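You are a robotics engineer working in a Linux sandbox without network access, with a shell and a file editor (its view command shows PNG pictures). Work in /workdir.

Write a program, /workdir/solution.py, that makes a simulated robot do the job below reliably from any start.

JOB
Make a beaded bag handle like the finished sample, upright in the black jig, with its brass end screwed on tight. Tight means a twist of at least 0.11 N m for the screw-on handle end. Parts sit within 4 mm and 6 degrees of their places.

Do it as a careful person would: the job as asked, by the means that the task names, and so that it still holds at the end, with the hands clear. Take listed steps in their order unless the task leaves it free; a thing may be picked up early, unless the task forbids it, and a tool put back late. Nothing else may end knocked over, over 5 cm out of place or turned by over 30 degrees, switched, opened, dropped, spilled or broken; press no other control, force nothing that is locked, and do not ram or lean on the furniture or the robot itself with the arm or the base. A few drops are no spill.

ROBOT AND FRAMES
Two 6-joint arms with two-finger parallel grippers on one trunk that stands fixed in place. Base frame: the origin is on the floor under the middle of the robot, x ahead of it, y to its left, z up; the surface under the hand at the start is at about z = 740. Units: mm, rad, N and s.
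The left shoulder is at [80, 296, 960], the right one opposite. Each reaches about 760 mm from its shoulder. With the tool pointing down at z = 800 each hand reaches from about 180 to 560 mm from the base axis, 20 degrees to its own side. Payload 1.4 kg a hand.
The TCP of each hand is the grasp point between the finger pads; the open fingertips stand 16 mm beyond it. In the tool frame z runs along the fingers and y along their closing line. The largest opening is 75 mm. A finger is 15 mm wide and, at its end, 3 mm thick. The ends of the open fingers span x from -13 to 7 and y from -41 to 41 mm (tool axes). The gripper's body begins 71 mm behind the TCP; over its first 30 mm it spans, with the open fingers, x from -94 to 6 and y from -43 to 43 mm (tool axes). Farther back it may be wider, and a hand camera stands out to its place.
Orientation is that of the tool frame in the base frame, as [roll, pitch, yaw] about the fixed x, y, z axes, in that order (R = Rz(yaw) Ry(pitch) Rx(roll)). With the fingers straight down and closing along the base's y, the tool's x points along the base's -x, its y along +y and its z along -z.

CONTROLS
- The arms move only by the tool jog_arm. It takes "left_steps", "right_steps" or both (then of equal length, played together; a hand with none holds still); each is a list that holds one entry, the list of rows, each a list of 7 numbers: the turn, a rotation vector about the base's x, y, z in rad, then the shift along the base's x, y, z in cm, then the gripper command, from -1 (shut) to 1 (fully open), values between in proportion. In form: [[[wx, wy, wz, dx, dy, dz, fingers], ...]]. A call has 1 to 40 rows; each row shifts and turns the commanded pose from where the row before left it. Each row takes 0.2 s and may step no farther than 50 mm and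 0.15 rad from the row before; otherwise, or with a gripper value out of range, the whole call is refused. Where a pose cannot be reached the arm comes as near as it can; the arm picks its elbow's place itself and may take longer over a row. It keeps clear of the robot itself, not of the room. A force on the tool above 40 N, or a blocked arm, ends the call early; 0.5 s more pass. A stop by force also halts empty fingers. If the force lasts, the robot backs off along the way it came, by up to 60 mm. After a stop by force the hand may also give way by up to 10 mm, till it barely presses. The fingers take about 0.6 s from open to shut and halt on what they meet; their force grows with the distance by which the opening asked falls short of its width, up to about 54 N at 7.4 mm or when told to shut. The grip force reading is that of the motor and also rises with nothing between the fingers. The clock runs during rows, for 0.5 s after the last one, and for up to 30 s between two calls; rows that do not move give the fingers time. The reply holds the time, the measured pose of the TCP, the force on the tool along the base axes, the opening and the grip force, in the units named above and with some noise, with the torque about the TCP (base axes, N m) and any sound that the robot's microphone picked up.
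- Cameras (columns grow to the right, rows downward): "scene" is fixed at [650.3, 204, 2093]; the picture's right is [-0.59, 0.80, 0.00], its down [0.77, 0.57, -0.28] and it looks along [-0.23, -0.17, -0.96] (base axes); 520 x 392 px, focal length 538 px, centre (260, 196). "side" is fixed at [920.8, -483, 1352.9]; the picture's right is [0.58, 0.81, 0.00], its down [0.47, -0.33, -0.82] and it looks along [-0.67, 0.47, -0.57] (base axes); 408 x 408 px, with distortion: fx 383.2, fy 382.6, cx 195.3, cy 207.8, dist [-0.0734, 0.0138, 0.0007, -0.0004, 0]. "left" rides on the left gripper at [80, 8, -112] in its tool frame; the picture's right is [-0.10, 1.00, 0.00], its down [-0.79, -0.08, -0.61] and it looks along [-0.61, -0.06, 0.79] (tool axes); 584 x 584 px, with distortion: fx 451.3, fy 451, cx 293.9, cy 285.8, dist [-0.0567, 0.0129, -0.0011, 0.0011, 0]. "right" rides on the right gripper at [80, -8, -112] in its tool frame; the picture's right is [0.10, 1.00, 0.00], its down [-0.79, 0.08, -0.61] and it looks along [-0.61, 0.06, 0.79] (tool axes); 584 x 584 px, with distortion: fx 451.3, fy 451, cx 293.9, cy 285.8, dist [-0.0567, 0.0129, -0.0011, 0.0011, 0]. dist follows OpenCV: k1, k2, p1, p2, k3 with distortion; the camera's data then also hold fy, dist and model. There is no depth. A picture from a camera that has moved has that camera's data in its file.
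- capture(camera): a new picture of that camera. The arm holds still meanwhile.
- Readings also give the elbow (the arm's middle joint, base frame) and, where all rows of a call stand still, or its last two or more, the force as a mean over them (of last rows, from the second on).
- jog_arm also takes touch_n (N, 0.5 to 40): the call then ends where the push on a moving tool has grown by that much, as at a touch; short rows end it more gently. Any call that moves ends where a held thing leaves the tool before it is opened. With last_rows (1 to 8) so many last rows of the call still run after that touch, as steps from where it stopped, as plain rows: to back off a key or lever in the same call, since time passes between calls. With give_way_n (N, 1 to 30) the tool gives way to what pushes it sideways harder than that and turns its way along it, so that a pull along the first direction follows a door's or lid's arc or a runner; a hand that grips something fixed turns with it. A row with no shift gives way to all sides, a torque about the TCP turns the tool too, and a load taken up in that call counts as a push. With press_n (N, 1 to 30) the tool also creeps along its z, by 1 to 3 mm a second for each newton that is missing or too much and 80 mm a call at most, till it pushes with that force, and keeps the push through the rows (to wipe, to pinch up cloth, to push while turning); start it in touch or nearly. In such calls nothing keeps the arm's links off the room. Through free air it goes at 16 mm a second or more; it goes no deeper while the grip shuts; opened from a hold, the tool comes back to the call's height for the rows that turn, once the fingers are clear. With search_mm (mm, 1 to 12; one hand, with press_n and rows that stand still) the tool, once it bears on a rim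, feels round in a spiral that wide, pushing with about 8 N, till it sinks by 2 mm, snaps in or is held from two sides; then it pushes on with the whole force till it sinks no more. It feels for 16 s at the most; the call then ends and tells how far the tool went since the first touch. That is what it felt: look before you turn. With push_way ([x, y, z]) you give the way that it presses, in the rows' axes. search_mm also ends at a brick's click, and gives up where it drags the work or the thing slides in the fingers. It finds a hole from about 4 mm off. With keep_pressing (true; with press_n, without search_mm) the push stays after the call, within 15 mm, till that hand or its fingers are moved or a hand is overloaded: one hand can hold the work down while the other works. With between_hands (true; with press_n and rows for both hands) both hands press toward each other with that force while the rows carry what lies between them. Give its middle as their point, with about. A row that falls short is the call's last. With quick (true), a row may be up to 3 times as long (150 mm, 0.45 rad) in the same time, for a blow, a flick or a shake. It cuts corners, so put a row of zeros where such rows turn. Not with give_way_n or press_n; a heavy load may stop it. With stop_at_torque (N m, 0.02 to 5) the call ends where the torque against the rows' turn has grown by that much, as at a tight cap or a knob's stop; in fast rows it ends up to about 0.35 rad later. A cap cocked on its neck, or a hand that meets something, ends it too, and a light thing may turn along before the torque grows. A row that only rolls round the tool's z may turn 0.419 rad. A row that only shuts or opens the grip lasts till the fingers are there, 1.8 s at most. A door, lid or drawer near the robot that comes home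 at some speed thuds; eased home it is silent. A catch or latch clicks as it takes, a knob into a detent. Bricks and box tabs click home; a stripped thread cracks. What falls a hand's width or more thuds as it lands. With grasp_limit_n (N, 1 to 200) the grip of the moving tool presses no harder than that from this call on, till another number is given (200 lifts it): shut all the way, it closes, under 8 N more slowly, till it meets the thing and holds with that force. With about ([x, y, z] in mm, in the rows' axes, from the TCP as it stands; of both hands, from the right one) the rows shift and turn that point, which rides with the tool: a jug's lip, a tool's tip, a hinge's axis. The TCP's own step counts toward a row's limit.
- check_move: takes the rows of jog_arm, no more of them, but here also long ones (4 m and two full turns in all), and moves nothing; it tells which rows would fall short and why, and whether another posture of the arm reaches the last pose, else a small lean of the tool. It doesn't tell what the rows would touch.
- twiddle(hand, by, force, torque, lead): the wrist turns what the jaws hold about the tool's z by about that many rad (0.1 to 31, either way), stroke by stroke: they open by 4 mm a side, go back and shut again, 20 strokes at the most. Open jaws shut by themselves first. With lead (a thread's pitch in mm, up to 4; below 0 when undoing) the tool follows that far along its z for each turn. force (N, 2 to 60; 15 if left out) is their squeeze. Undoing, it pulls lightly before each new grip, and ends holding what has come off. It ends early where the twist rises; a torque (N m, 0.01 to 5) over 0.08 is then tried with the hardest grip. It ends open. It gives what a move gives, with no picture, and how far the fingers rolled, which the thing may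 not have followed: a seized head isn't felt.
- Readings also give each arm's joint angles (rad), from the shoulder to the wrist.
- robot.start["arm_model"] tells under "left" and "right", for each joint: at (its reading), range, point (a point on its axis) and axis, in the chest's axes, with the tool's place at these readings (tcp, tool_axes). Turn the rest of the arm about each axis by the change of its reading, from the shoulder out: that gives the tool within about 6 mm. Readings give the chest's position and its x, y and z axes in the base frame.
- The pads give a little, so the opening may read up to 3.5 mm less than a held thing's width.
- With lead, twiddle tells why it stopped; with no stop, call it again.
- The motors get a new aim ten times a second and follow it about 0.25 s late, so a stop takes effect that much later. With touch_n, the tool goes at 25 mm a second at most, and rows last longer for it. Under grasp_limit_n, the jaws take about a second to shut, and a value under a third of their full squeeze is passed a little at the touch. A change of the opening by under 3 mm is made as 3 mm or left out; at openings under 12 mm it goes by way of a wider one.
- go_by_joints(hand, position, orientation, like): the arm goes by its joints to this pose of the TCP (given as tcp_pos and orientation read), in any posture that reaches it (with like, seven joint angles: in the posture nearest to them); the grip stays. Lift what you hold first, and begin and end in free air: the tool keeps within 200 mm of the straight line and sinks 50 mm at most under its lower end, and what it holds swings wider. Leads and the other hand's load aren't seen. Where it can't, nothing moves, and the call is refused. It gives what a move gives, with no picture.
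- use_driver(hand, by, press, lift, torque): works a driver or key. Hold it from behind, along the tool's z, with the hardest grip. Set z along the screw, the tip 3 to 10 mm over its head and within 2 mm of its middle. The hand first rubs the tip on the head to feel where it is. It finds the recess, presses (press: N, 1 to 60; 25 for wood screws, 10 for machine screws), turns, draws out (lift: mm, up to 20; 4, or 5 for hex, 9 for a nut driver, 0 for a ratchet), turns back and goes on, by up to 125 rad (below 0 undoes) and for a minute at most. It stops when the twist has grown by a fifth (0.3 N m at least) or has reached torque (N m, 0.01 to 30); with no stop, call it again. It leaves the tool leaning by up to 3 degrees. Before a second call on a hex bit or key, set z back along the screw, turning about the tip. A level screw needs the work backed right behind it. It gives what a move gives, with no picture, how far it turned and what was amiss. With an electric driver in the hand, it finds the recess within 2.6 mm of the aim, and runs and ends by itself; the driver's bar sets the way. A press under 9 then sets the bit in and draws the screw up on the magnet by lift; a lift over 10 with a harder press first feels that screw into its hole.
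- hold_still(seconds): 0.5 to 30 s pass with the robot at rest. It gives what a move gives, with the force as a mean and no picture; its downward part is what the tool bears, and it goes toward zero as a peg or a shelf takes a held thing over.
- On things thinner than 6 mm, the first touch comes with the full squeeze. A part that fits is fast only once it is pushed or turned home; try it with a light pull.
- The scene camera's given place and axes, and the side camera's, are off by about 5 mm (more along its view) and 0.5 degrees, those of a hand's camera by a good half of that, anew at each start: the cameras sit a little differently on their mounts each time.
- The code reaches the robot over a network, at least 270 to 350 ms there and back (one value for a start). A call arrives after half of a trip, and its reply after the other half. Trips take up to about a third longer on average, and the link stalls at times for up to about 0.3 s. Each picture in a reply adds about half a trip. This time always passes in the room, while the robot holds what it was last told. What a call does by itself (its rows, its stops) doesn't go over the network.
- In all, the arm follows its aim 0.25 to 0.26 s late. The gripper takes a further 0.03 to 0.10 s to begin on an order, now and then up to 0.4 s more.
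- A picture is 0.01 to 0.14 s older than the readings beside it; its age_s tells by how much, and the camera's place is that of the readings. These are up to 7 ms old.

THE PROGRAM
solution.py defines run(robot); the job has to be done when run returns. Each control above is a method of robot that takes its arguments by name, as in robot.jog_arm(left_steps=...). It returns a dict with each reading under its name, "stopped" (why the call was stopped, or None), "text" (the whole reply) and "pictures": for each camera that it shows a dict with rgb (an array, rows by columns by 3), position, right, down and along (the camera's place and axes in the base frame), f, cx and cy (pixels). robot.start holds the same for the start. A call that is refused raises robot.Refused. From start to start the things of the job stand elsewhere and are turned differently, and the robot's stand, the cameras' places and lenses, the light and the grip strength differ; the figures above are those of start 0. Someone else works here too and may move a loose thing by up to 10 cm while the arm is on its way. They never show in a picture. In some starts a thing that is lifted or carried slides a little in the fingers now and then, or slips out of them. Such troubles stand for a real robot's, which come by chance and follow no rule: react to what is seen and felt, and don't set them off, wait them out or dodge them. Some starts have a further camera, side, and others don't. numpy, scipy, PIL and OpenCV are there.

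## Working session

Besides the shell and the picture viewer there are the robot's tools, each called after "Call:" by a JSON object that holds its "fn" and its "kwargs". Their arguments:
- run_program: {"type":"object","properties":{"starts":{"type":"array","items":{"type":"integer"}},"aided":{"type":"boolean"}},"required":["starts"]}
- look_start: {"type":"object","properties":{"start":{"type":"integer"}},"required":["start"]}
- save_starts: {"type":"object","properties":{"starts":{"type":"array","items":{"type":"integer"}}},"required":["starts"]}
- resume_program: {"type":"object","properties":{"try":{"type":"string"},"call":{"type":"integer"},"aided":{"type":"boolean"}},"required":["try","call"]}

Start 0 reads:
time_s: 0.0
left_tcp_pos: [318.0, 232.1, 967.7]
left_orientation: [-3.14, -0.007, -3.142]
left_force: [-0.1, 0.5, -0.3]
left_torque: [-0.02, 0.01, 0.01]
left_width: 75.0
left_gripper_force: 0.1
left_joint angles: [0.218, 0.148, 0.0, 1.716, 1.283, 1.567, 0.22]
left_elbow: [117.9, 286.9, 1220.9]
right_tcp_pos: [267.2, -52.9, 968.0]
right_orientation: [3.14, 0.0, -3.14]
right_force: [-0.1, 0.0, -0.7]
right_torque: [0.03, -0.02, 0.0]
right_width: 75.0
right_gripper_force: 0.1
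right_joint angles: [0.777, 0.309, 0.0, 1.515, 1.318, 1.569, 0.775]
right_elbow: [131.1, -229.7, 1210.9]
chest position: [0.1, 0.1, 960.1]
chest axes: [[1.0, -0.0004, 0.0], [0.0004, 1.0, 0.0], [0.0, 0.0, 1.0]]
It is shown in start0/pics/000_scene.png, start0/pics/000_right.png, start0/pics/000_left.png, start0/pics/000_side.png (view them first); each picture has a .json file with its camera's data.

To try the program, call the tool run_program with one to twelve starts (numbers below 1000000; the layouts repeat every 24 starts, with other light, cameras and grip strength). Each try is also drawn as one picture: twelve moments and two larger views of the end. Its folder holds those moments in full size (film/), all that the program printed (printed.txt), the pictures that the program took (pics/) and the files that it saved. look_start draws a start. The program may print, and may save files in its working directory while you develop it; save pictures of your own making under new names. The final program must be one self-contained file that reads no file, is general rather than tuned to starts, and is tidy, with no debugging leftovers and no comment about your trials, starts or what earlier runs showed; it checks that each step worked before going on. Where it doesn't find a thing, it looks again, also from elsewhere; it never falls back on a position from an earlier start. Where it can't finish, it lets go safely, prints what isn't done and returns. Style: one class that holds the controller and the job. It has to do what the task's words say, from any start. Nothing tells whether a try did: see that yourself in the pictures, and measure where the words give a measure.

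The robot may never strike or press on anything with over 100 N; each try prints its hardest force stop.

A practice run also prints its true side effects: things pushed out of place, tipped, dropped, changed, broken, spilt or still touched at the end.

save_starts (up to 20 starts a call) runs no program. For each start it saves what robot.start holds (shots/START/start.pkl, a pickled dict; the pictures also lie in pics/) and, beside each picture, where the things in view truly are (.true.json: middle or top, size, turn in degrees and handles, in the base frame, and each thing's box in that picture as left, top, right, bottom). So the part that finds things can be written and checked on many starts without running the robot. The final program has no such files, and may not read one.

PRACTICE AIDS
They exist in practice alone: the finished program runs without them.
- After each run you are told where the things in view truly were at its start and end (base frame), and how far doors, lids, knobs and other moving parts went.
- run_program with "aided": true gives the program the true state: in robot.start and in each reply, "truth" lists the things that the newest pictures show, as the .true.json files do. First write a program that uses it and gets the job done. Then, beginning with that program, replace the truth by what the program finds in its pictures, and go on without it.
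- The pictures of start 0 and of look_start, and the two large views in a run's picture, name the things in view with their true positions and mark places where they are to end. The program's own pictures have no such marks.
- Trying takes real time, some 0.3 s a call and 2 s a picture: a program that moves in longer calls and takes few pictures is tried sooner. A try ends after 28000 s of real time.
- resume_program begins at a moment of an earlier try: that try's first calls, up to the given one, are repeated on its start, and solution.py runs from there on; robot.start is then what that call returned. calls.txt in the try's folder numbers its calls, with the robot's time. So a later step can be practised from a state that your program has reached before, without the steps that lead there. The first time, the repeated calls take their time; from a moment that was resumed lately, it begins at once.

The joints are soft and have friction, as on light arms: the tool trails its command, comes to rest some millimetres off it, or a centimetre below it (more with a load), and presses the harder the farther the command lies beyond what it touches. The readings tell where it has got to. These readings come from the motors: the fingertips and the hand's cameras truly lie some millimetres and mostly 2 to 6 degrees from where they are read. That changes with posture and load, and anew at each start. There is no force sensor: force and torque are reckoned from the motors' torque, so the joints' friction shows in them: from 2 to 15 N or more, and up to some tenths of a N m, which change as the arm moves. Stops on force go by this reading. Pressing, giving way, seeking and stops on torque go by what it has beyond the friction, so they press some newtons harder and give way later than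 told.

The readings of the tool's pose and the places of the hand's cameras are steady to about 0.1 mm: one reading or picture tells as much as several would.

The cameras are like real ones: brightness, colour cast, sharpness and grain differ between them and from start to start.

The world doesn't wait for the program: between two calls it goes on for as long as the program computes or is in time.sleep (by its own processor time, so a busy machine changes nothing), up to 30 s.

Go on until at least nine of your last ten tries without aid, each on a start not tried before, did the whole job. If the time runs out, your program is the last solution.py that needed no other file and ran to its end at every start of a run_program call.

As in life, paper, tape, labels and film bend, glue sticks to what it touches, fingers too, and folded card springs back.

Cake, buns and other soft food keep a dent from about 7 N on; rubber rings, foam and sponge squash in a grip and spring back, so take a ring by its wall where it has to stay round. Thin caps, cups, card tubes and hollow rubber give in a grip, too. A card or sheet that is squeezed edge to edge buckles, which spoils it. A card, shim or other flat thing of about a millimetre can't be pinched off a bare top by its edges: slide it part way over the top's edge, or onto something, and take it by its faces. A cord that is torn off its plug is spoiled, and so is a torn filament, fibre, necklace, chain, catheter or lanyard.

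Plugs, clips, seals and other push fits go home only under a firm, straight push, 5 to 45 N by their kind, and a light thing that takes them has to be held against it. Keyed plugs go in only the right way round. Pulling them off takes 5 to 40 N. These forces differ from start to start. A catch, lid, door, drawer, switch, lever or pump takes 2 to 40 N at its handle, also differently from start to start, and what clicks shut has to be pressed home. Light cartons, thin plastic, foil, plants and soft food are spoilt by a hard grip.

```bash
cd /workdir; ls -laR . | head -50; cat start0/pics/*.json; nproc; free -g; python3 -V
```

```text
.:
total 16
drwxr-xr-x  4 agent agent 4096 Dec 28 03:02 .
drwxr-xr-x 22 root  root  4096 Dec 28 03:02 ..
drwxr-xr-x  2 agent agent 4096 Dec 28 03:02 pics
drwxr-xr-x  3 agent agent 4096 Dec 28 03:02 start0

./pics:
total 8
drwxr-xr-x 2 agent agent 4096 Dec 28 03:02 .
drwxr-xr-x 4 agent agent 4096 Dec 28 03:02 ..

./start0:
total 12
drwxr-xr-x 3 agent agent 4096 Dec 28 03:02 .
drwxr-xr-x 4 agent agent 4096 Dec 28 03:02 ..
drwxr-xr-x 2 agent agent 4096 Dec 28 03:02 pics

./start0/pics:
total 1408
drwxr-xr-x 2 agent agent   4096 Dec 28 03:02 .
drwxr-xr-x 3 agent agent   4096 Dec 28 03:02 ..
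-rw-r--r-- 1 agent agent    276 Jan  1  1970 000_left.json
-rw-r--r-- 1 agent agent 457491 Jan  1  1970 000_left.png
-rw-r--r-- 1 agent agent    275 Jan  1  1970 000_right.json
-rw-r--r-- 1 agent agent 368956 Jan  1  1970 000_right.png
-rw-r--r-- 1 agent agent    195 Jan  1  1970 000_scene.json
-rw-r--r-- 1 agent agent 314753 Jan  1  1970 000_scene.png
-rw-r--r-- 1 agent agent    274 Jan  1  1970 000_side.json
-rw-r--r-- 1 agent agent 267711 Jan  1  1970 000_side.png
{"position": [238.1, 240.1, 1079.1], "right": [0.0971, 0.9953, -0.0024], "down": [0.7905, -0.0756, 0.6078], "along": [0.6047, -0.061, -0.7941], "f": 451.3, "cx": 293.9, "cy": 285.8, "fy": 451.0, "dist": [-0.0567, 0.0129, -0.0011, 0.0011, 0], "model": "radial", "age_s": 0.014}{"position": [186.5, -61.5, 1079.1], "right": [-0.0986, 0.9951, 0.0014], "down": [0.7869, 0.0771, 0.6122], "along": [0.6091, 0.0614, -0.7907], "f": 451.3, "cx": 293.9, "cy": 285.8, "fy": 451.0, "dist": [-0.0567, 0.0129, -0.0011, 0.0011, 0], "model": "radial", "age_s": 0.028}{"position": [650.3, 204.0, 2093.0], "right": [-0.5946, 0.8041, 0.0], "down": [0.7714, 0.5704, -0.282], "along": [-0.2267, -0.1676, -0.9594], "f": 538.5, "cx": 260.0, "cy": 196.0, "age_s": 0.107}{"position": [920.8, -483.0, 1352.9], "right": [0.5796, 0.8149, 0.0], "down": [0.468, -0.3329, -0.8186], "along": [-0.6671, 0.4745, -0.5744], "f": 383.2, "cx": 195.3, "cy": 207.8, "fy": 382.6, "dist": [-0.0734, 0.0138, 0.0007, -0.0004, 0], "model": "radial", "age_s": 0.072}2
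               total        used        free      shared  buff/cache   available
Mem:               3           0           3           0           0           3
Swap:              0           0           0
Python 3.13.15
```

View /workdir/start0/pics/000_scene.png

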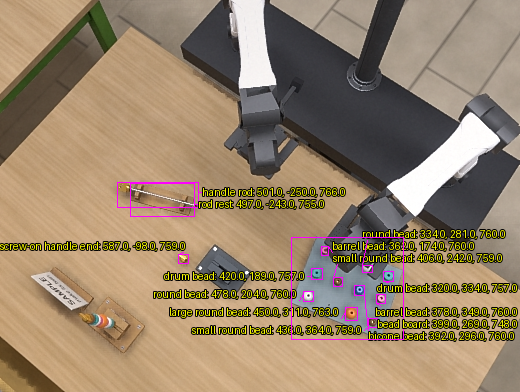

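View /workdir/start0/pics/000_right.png

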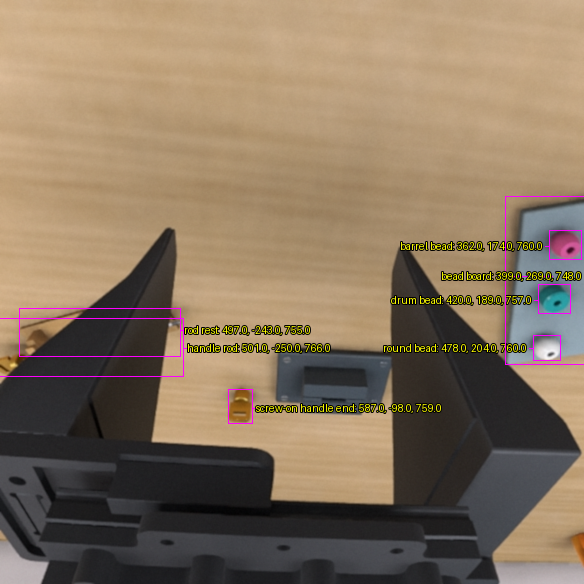

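View /workdir/start0/pics/000_left.png

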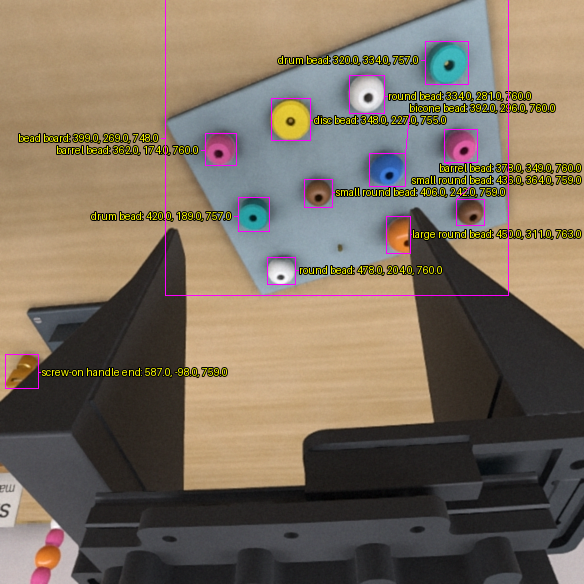

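View /workdir/start0/pics/000_side.png

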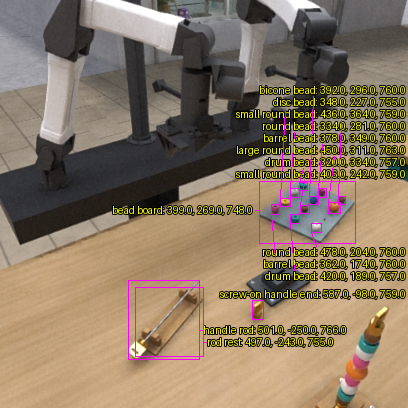

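Call:
{"fn": "save_starts", "kwargs": {"starts": [0,1,2,3,4,5,6,7,8,9,10,11,12,13,14,15,16,17,18,19]}}

```text
shots/0: start.pkl, pics/000_scene.true.json, pics/000_right.true.json, pics/000_left.true.json, pics/000_side.true.json
shots/1: start.pkl, pics/000_scene.true.json, pics/000_right.true.json, pics/000_left.true.json, pics/000_side.true.json
shots/2: start.pkl, pics/000_scene.true.json, pics/000_right.true.json, pics/000_left.true.json, pics/000_side.true.json
shots/3: start.pkl, pics/000_scene.true.json, pics/000_right.true.json, pics/000_left.true.json, pics/000_side.true.json
shots/4: start.pkl, pics/000_scene.true.json, pics/000_right.true.json, pics/000_left.true.json, pics/000_side.true.json
shots/5: start.pkl, pics/000_scene.true.json, pics/000_right.true.json, pics/000_left.true.json, pics/000_side.true.json
shots/6: start.pkl, pics/000_scene.true.json, pics/000_right.true.json, pics/000_left.true.json, pics/000_side.true.json
shots/7: start.pkl, pics/000_scene.true.json, pics/000_right.true.json, pics/000_left.true.json, pics/000_side.true.json
shots/8: start.pkl, pics/000_scene.true.json, pics/000_right.true.json, pics/000_left.true.json, pics/000_side.true.json
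shots/9: start.pkl, pics/000_scene.true.json, pics/000_right.true.json, pics/000_left.true.json, pics/000_side.true.json
shots/10: start.pkl, pics/000_scene.true.json, pics/000_right.true.json, pics/000_left.true.json, pics/000_side.true.json
shots/11: start.pkl, pics/000_scene.true.json, pics/000_right.true.json, pics/000_left.true.json, pics/000_side.true.json
shots/12: start.pkl, pics/000_scene.true.json, pics/000_right.true.json, pics/000_left.true.json, pics/000_side.true.json
shots/13: start.pkl, pics/000_scene.true.json, pics/000_right.true.json, pics/000_left.true.json, pics/000_side.true.json
shots/14: start.pkl, pics/000_scene.true.json, pics/000_right.true.json, pics/000_left.true.json, pics/000_side.true.json
shots/15: start.pkl, pics/000_scene.true.json, pics/000_right.true.json, pics/000_left.true.json, pics/000_side.true.json
shots/16: start.pkl, pics/000_scene.true.json, pics/000_right.true.json, pics/000_left.true.json, pics/000_side.true.json
shots/17: start.pkl, pics/000_scene.true.json, pics/000_right.true.json, pics/000_left.true.json, pics/000_side.true.json
shots/18: start.pkl, pics/000_scene.true.json, pics/000_right.true.json, pics/000_left.true.json, pics/000_side.true.json
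shots/19: start.pkl, pics/000_scene.true.json, pics/000_right.true.json, pics/000_left.true.json, pics/000_side.true.json
```

Call:
{"fn": "save_starts", "kwargs": {"starts": [20,21,22,23,24,25,26,27,28,29,30,31,32,33,34,35,36,37,38,39]}}

```text
shots/20: start.pkl, pics/000_scene.true.json, pics/000_right.true.json, pics/000_left.true.json, pics/000_side.true.json
shots/21: start.pkl, pics/000_scene.true.json, pics/000_right.true.json, pics/000_left.true.json, pics/000_side.true.json
shots/22: start.pkl, pics/000_scene.true.json, pics/000_right.true.json, pics/000_left.true.json, pics/000_side.true.json
shots/23: start.pkl, pics/000_scene.true.json, pics/000_right.true.json, pics/000_left.true.json, pics/000_side.true.json
shots/24: start.pkl, pics/000_scene.true.json, pics/000_right.true.json, pics/000_left.true.json, pics/000_side.true.json
shots/25: start.pkl, pics/000_scene.true.json, pics/000_right.true.json, pics/000_left.true.json, pics/000_side.true.json
shots/26: start.pkl, pics/000_scene.true.json, pics/000_right.true.json, pics/000_left.true.json, pics/000_side.true.json
shots/27: start.pkl, pics/000_scene.true.json, pics/000_right.true.json, pics/000_left.true.json, pics/000_side.true.json
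shots/28: start.pkl, pics/000_scene.true.json, pics/000_right.true.json, pics/000_left.true.json, pics/000_side.true.json
shots/29: start.pkl, pics/000_scene.true.json, pics/000_right.true.json, pics/000_left.true.json, pics/000_side.true.json
shots/30: start.pkl, pics/000_scene.true.json, pics/000_right.true.json, pics/000_left.true.json, pics/000_side.true.json
shots/31: start.pkl, pics/000_scene.true.json, pics/000_right.true.json, pics/000_left.true.json, pics/000_side.true.json
shots/32: start.pkl, pics/000_scene.true.json, pics/000_right.true.json, pics/000_left.true.json, pics/000_side.true.json
shots/33: start.pkl, pics/000_scene.true.json, pics/000_right.true.json, pics/000_left.true.json, pics/000_side.true.json
shots/34: start.pkl, pics/000_scene.true.json, pics/000_right.true.json, pics/000_left.true.json, pics/000_side.true.json
shots/35: start.pkl, pics/000_scene.true.json, pics/000_right.true.json, pics/000_left.true.json, pics/000_side.true.json
shots/36: start.pkl, pics/000_scene.true.json, pics/000_right.true.json, pics/000_left.true.json, pics/000_side.true.json
shots/37: start.pkl, pics/000_scene.true.json, pics/000_right.true.json, pics/000_left.true.json, pics/000_side.true.json
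shots/38: start.pkl, pics/000_scene.true.json, pics/000_right.true.json, pics/000_left.true.json, pics/000_side.true.json
shots/39: start.pkl, pics/000_scene.true.json, pics/000_right.true.json, pics/000_left.true.json, pics/000_side.true.json
```

```bash
cd /workdir; ls -R shots/0; cat shots/0/pics/000_scene.true.json; python3 -c "
import pickle
s=pickle.load(open('shots/0/start.pkl','rb'))
for k,v in s.items():
    if k=='pictures':
        for c,p in v.items(): print(c,{a:(b if a!='rgb' else b.shape) for a,b in p.items()})
    else: print(k,v)
"; pip list 2>/dev/null
```

```text
shots/0:
pics
start.pkl

shots/0/pics:
000_left.json
000_left.png
000_left.true.json
000_right.json
000_right.png
000_right.true.json
000_scene.json
000_scene.png
000_scene.true.json
000_side.json
000_side.png
000_side.true.json
{"time_s": 0.0, "things": [{"name": "handle rod", "centre": [501.0, -250.0, 766.0], "size": [24.0, 18.0, 214.0], "yaw": -158.0, "tilt": 90, "foot_top_z": [755.0, 778.0], "box": [117, 182, 198, 207]}, {"name": "small round bead", "centre": [406.0, 242.0, 759.0], "size": [21.0, 21.0, 18.0], "yaw": -75.0, "tilt": 0, "foot_top_z": [750.0, 768.0], "box": [333, 277, 342, 286]}, {"name": "drum bead", "centre": [320.0, 334.0, 757.0], "size": [24.0, 24.0, 15.0], "yaw": -75.0, "tilt": 0, "foot_top_z": [750.0, 765.0], "box": [383, 271, 393, 281]}, {"name": "round bead", "centre": [478.0, 204.0, 760.0], "size": [24.0, 24.0, 20.0], "yaw": -75.0, "tilt": 0, "foot_top_z": [750.0, 770.0], "box": [303, 291, 313, 301]}, {"name": "barrel bead", "centre": [362.0, 174.0, 760.0], "size": [22.0, 22.0, 20.0], "yaw": -75.0, "tilt": 0, "foot_top_z": [750.0, 770.0], "box": [321, 246, 328, 255]}, {"name": "large round bead", "centre": [450.0, 311.0, 763.0], "size": [30.0, 30.0, 25.0], "yaw": -75.0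, "tilt": 0, "foot_top_z": [750.0, 775.0], "box": [345, 307, 357, 320]}, {"name": "barrel bead", "centre": [378.0, 349.0, 760.0], "size": [22.0, 22.0, 20.0], "yaw": -75.0, "tilt": 0, "foot_top_z": [750.0, 770.0], "box": [376, 294, 385, 303]}, {"name": "round bead", "centre": [334.0, 281.0, 760.0], "size": [24.0, 24.0, 20.0], "yaw": -75.0, "tilt": 0, "foot_top_z": [750.0, 770.0], "box": [362, 265, 372, 272]}, {"name": "drum bead", "centre": [420.0, 189.0, 757.0], "size": [24.0, 24.0, 15.0], "yaw": -75.0, "tilt": 0, "foot_top_z": [750.0, 765.0], "box": [311, 268, 322, 279]}, {"name": "small round bead", "centre": [436.0, 364.0, 759.0], "size": [21.0, 21.0, 18.0], "yaw": -75.0, "tilt": 0, "foot_top_z": [750.0, 768.0], "box": [368, 318, 377, 327]}, {"name": "screw-on handle end", "centre": [587.0, -98.0, 759.0], "size": [24.0, 18.0, 39.0], "yaw": -88.0, "tilt": 0, "foot_top_z": [740.0, 779.0], "box": [178, 254, 188, 263]}, {"name": "disc bead", "centre": [348.0, 227.0, 755.0], "size": [28.0, 28.0, 10.0], "yaw": -75.0, "tilt": 0, "foot_top_z": [750.0, 760.0]}, {"name": "bicone bead", "centre": [392.0, 296.0, 760.0], "size": [26.0, 26.0, 20.0], "yaw": -75.0, "tilt": 0, "foot_top_z": [750.0, 770.0], "box": [354, 285, 364, 295]}, {"name": "bead board", "centre": [399.0, 269.0, 748.0], "size": [230.0, 180.0, 17.0], "yaw": -75.0, "tilt": 0, "foot_top_z": [740.0, 757.0], "box": [291, 237, 403, 339]}, {"name": "rod rest", "centre": [497.0, -243.0, 755.0], "size": [160.0, 50.0, 30.0], "yaw": -68.0, "tilt": 0, "foot_top_z": [740.0, 770.0], "box": [130, 183, 194, 216]}]}stopped None
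text time_s: 0.0
left_tcp_pos: [318.0, 232.1, 967.7]
left_orientation: [-3.14, -0.007, -3.142]
left_force: [-0.1, 0.5, -0.3]
left_torque: [-0.02, 0.01, 0.01]
left_width: 75.0
left_gripper_force: 0.1
left_joint angles: [0.218, 0.148, 0.0, 1.716, 1.283, 1.567, 0.22]
left_elbow: [117.9, 286.9, 1220.9]
right_tcp_pos: [267.2, -52.9, 968.0]
right_orientation: [3.14, 0.0, -3.14]
right_force: [-0.1, 0.0, -0.7]
right_torque: [0.03, -0.02, 0.0]
right_width: 75.0
right_gripper_force: 0.1
right_joint angles: [0.777, 0.309, 0.0, 1.515, 1.318, 1.569, 0.775]
right_elbow: [131.1, -229.7, 1210.9]
chest position: [0.1, 0.1, 960.1]
chest axes: [[1.0, -0.0004, 0.0], [0.0004, 1.0, 0.0], [0.0, 0.0, 1.0]]
time_s 0.0
left_tcp_pos [318.0, 232.1, 967.7]
left_orientation [-3.14, -0.007, -3.142]
left_force [-0.1, 0.5, -0.3]
left_torque [-0.02, 0.01, 0.01]
left_width 75.0
left_gripper_force 0.1
left_joint angles [0.218, 0.148, 0.0, 1.716, 1.283, 1.567, 0.22]
left_elbow [117.9, 286.9, 1220.9]
right_tcp_pos [267.2, -52.9, 968.0]
right_orientation [3.14, 0.0, -3.14]
right_force [-0.1, 0.0, -0.7]
right_torque [0.03, -0.02, 0.0]
right_width 75.0
right_gripper_force 0.1
right_joint angles [0.777, 0.309, 0.0, 1.515, 1.318, 1.569, 0.775]
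right_elbow [131.1, -229.7, 1210.9]
chest position [0.1, 0.1, 960.1]
chest axes [[1.0, -0.0004, 0.0], [0.0004, 1.0, 0.0], [0.0, 0.0, 1.0]]
scene {'position': array([ 650.3,  204. , 2093. ]), 'right': array([-0.5946,  0.8041,  0.    ]), 'down': array([ 0.7714,  0.5704, -0.282 ]), 'along': array([-0.2267, -0.1676, -0.9594]), 'f': 538.5, 'cx': 260.0, 'cy': 196.0, 'age_s': 0.107, 'rgb': (392, 520, 3)}
right {'position': array([ 186.5,  -61.5, 1079.1]), 'right': array([-0.0986,  0.9951,  0.0014]), 'down': array([0.7869, 0.0771, 0.6122]), 'along': array([ 0.6091,  0.0614, -0.7907]), 'f': 451.3, 'cx': 293.9, 'cy': 285.8, 'fy': 451.0, 'dist': array([-0.0567,  0.0129, -0.0011,  0.0011,  0.    ]), 'model': 'radial', 'age_s': 0.028, 'rgb': (584, 584, 3)}
left {'position': array([ 238.1,  240.1, 1079.1]), 'right': array([ 0.0971,  0.9953, -0.0024]), 'down': array([ 0.7905, -0.0756,  0.6078]), 'along': array([ 0.6047, -0.061 , -0.7941]), 'f': 451.3, 'cx': 293.9, 'cy': 285.8, 'fy': 451.0, 'dist': array([-0.0567,  0.0129, -0.0011,  0.0011,  0.    ]), 'model': 'radial', 'age_s': 0.014, 'rgb': (584, 584, 3)}
side {'position': array([ 920.8, -483. , 1352.9]), 'right': array([0.5796, 0.8149, 0.    ]), 'down': array([ 0.468 , -0.3329, -0.8186]), 'along': array([-0.6671,  0.4745, -0.5744]), 'f': 383.2, 'cx': 195.3, 'cy': 207.8, 'fy': 382.6, 'dist': array([-0.0734,  0.0138,  0.0007, -0.0004,  0.    ]), 'model': 'radial', 'age_s': 0.072, 'rgb': (408, 408, 3)}
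arm_model {'left': {'at': [0.21869, 0.14835, 0.0, 1.71618, 1.28317, 1.56765, 0.21991], 'range': [[-2.58309, 3.01942], [-1.53589, 2.05949], [0.0, 0.0], [0.03491, 3.05433], [-1.53589, 1.53589], [0.03491, 3.10669], [-2.05949, 2.05949]], 'point': [[60.0, 300.0, -40.9], [79.5, 295.6, 0.0], [79.5, 295.6, 0.0], [117.6, 287.2, 261.1], [363.5, 232.5, 247.6], [401.6, 224.0, 173.4], [362.8, 232.6, 138.3]], 'axis': [[0.0, 0.0, -1.0], [0.217, 0.9762, 0.0], [0.0, 0.0, 0.0], [0.217, 0.9762, 0.0], [0.217, 0.9762, 0.0], [0.9761, -0.217, -0.006], [0.0065, 0.0018, 1.0]], 'slides': [False, False, False, False, False, False, False], 'tcp': [318.0, 232.3, 7.6], 'tool_axes': [[-1.0, -0.0011, 0.0065], [-0.0011, 1.0, -0.0018], [-0.0065, -0.0018, -1.0]]}, 'right': {'at': [0.77685, 0.30945, 0.0, 1.5146, 1.3172, 1.5694, 0.77493], 'range': [[-2.58309, 3.01942], [-1.53589, 2.05949], [0.0, 0.0], [0.03491, 3.05433], [-1.53589, 1.53589], [0.03491, 3.10669], [-2.05949, 2.05949]], 'point': [[60.0, -300.0, -40.9], [74.2, -286.0, 0.0], [74.2, -286.0, 0.0], [131.6, -229.6, 251.5], [311.4, -52.8, 248.2], [339.6, -25.1, 174.2], [311.4, -52.7, 138.9]], 'axis': [[0.0, 0.0, 1.0], [-0.7011, 0.7131, 0.0], [0.0, 0.0, 0.0], [-0.7011, 0.7131, 0.0], [-0.7011, 0.7131, 0.0], [-0.7131, -0.7011, -0.0004], [-0.0007, 0.0012, -1.0]], 'slides': [False, False, False, False, False, False, False], 'tcp': [267.3, -52.7, 7.9], 'tool_axes': [[-1.0, -0.002, 0.0006], [-0.002, 1.0, 0.0012], [-0.0007, 0.0012, -1.0]]}}
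```

```bash
cd /workdir; python3 -c "
import numpy, scipy, cv2, PIL; print(numpy.__version__, scipy.__version__, cv2.__version__, PIL.__version__)
try:
    import matplotlib; print('mpl')
except Exception as e: print(e)
try:
    import torch
except Exception as e: print(e)
try:
    import sklearn
except Exception as e: print(e)
"; which gcc g++ cc clang
mkdir -p v; cat > mont.py <<'E'
import sys, numpy as np
from PIL import Image, ImageDraw
def mont(files, out, cols, scale=1.0, crop=None, labels=None):
    ims=[]
    for f in files:
        im = Image.open(f).convert('RGB') if isinstance(f,str) else Image.fromarray(f)
        if crop: im=im.crop(crop)
        if scale!=1: im=im.resize((int(im.width*scale),int(im.height*scale)),Image.BICUBIC)
        ims.append(im)
    w=max(i.width for i in ims);h=max(i.height for i in ims)
    rows=(len(ims)+cols-1)//cols
    M=Image.new('RGB',(w*cols,h*rows))
    d=ImageDraw.Draw(M)
    for k,i in enumerate(ims):
        M.paste(i,((k%cols)*w,(k//cols)*h))
        t = labels[k] if labels else (files[k][-28:] if isinstance(files[k],str) else str(k))
        d.text(((k%cols)*w+2,(k//cols)*h+2),t,fill=(255,0,0))
    M.save(out)
E
python3 -c "
from mont import *
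mont([f'shots/{i}/pics/000_scene.png' for i in range(12)],'v/a.png',4)
mont([f'shots/{i}/pics/000_scene.png' for i in range(12,24)],'v/b.png',4)
mont([f'shots/{i}/pics/000_side.png' for i in range(12)],'v/c.png',4)
"
```

```text
2.3.5 1.16.1 4.12.0 12.3.0
No module named 'matplotlib'
No module named 'torch'
No module named 'sklearn'which: no gcc in (/usr/local/sbin:/usr/local/bin:/usr/sbin:/usr/bin:/sbin:/bin)
which: no g++ in (/usr/local/sbin:/usr/local/bin:/usr/sbin:/usr/bin:/sbin:/bin)
which: no cc in (/usr/local/sbin:/usr/local/bin:/usr/sbin:/usr/bin:/sbin:/bin)
which: no clang in (/usr/local/sbin:/usr/local/bin:/usr/sbin:/usr/bin:/sbin:/bin)
```

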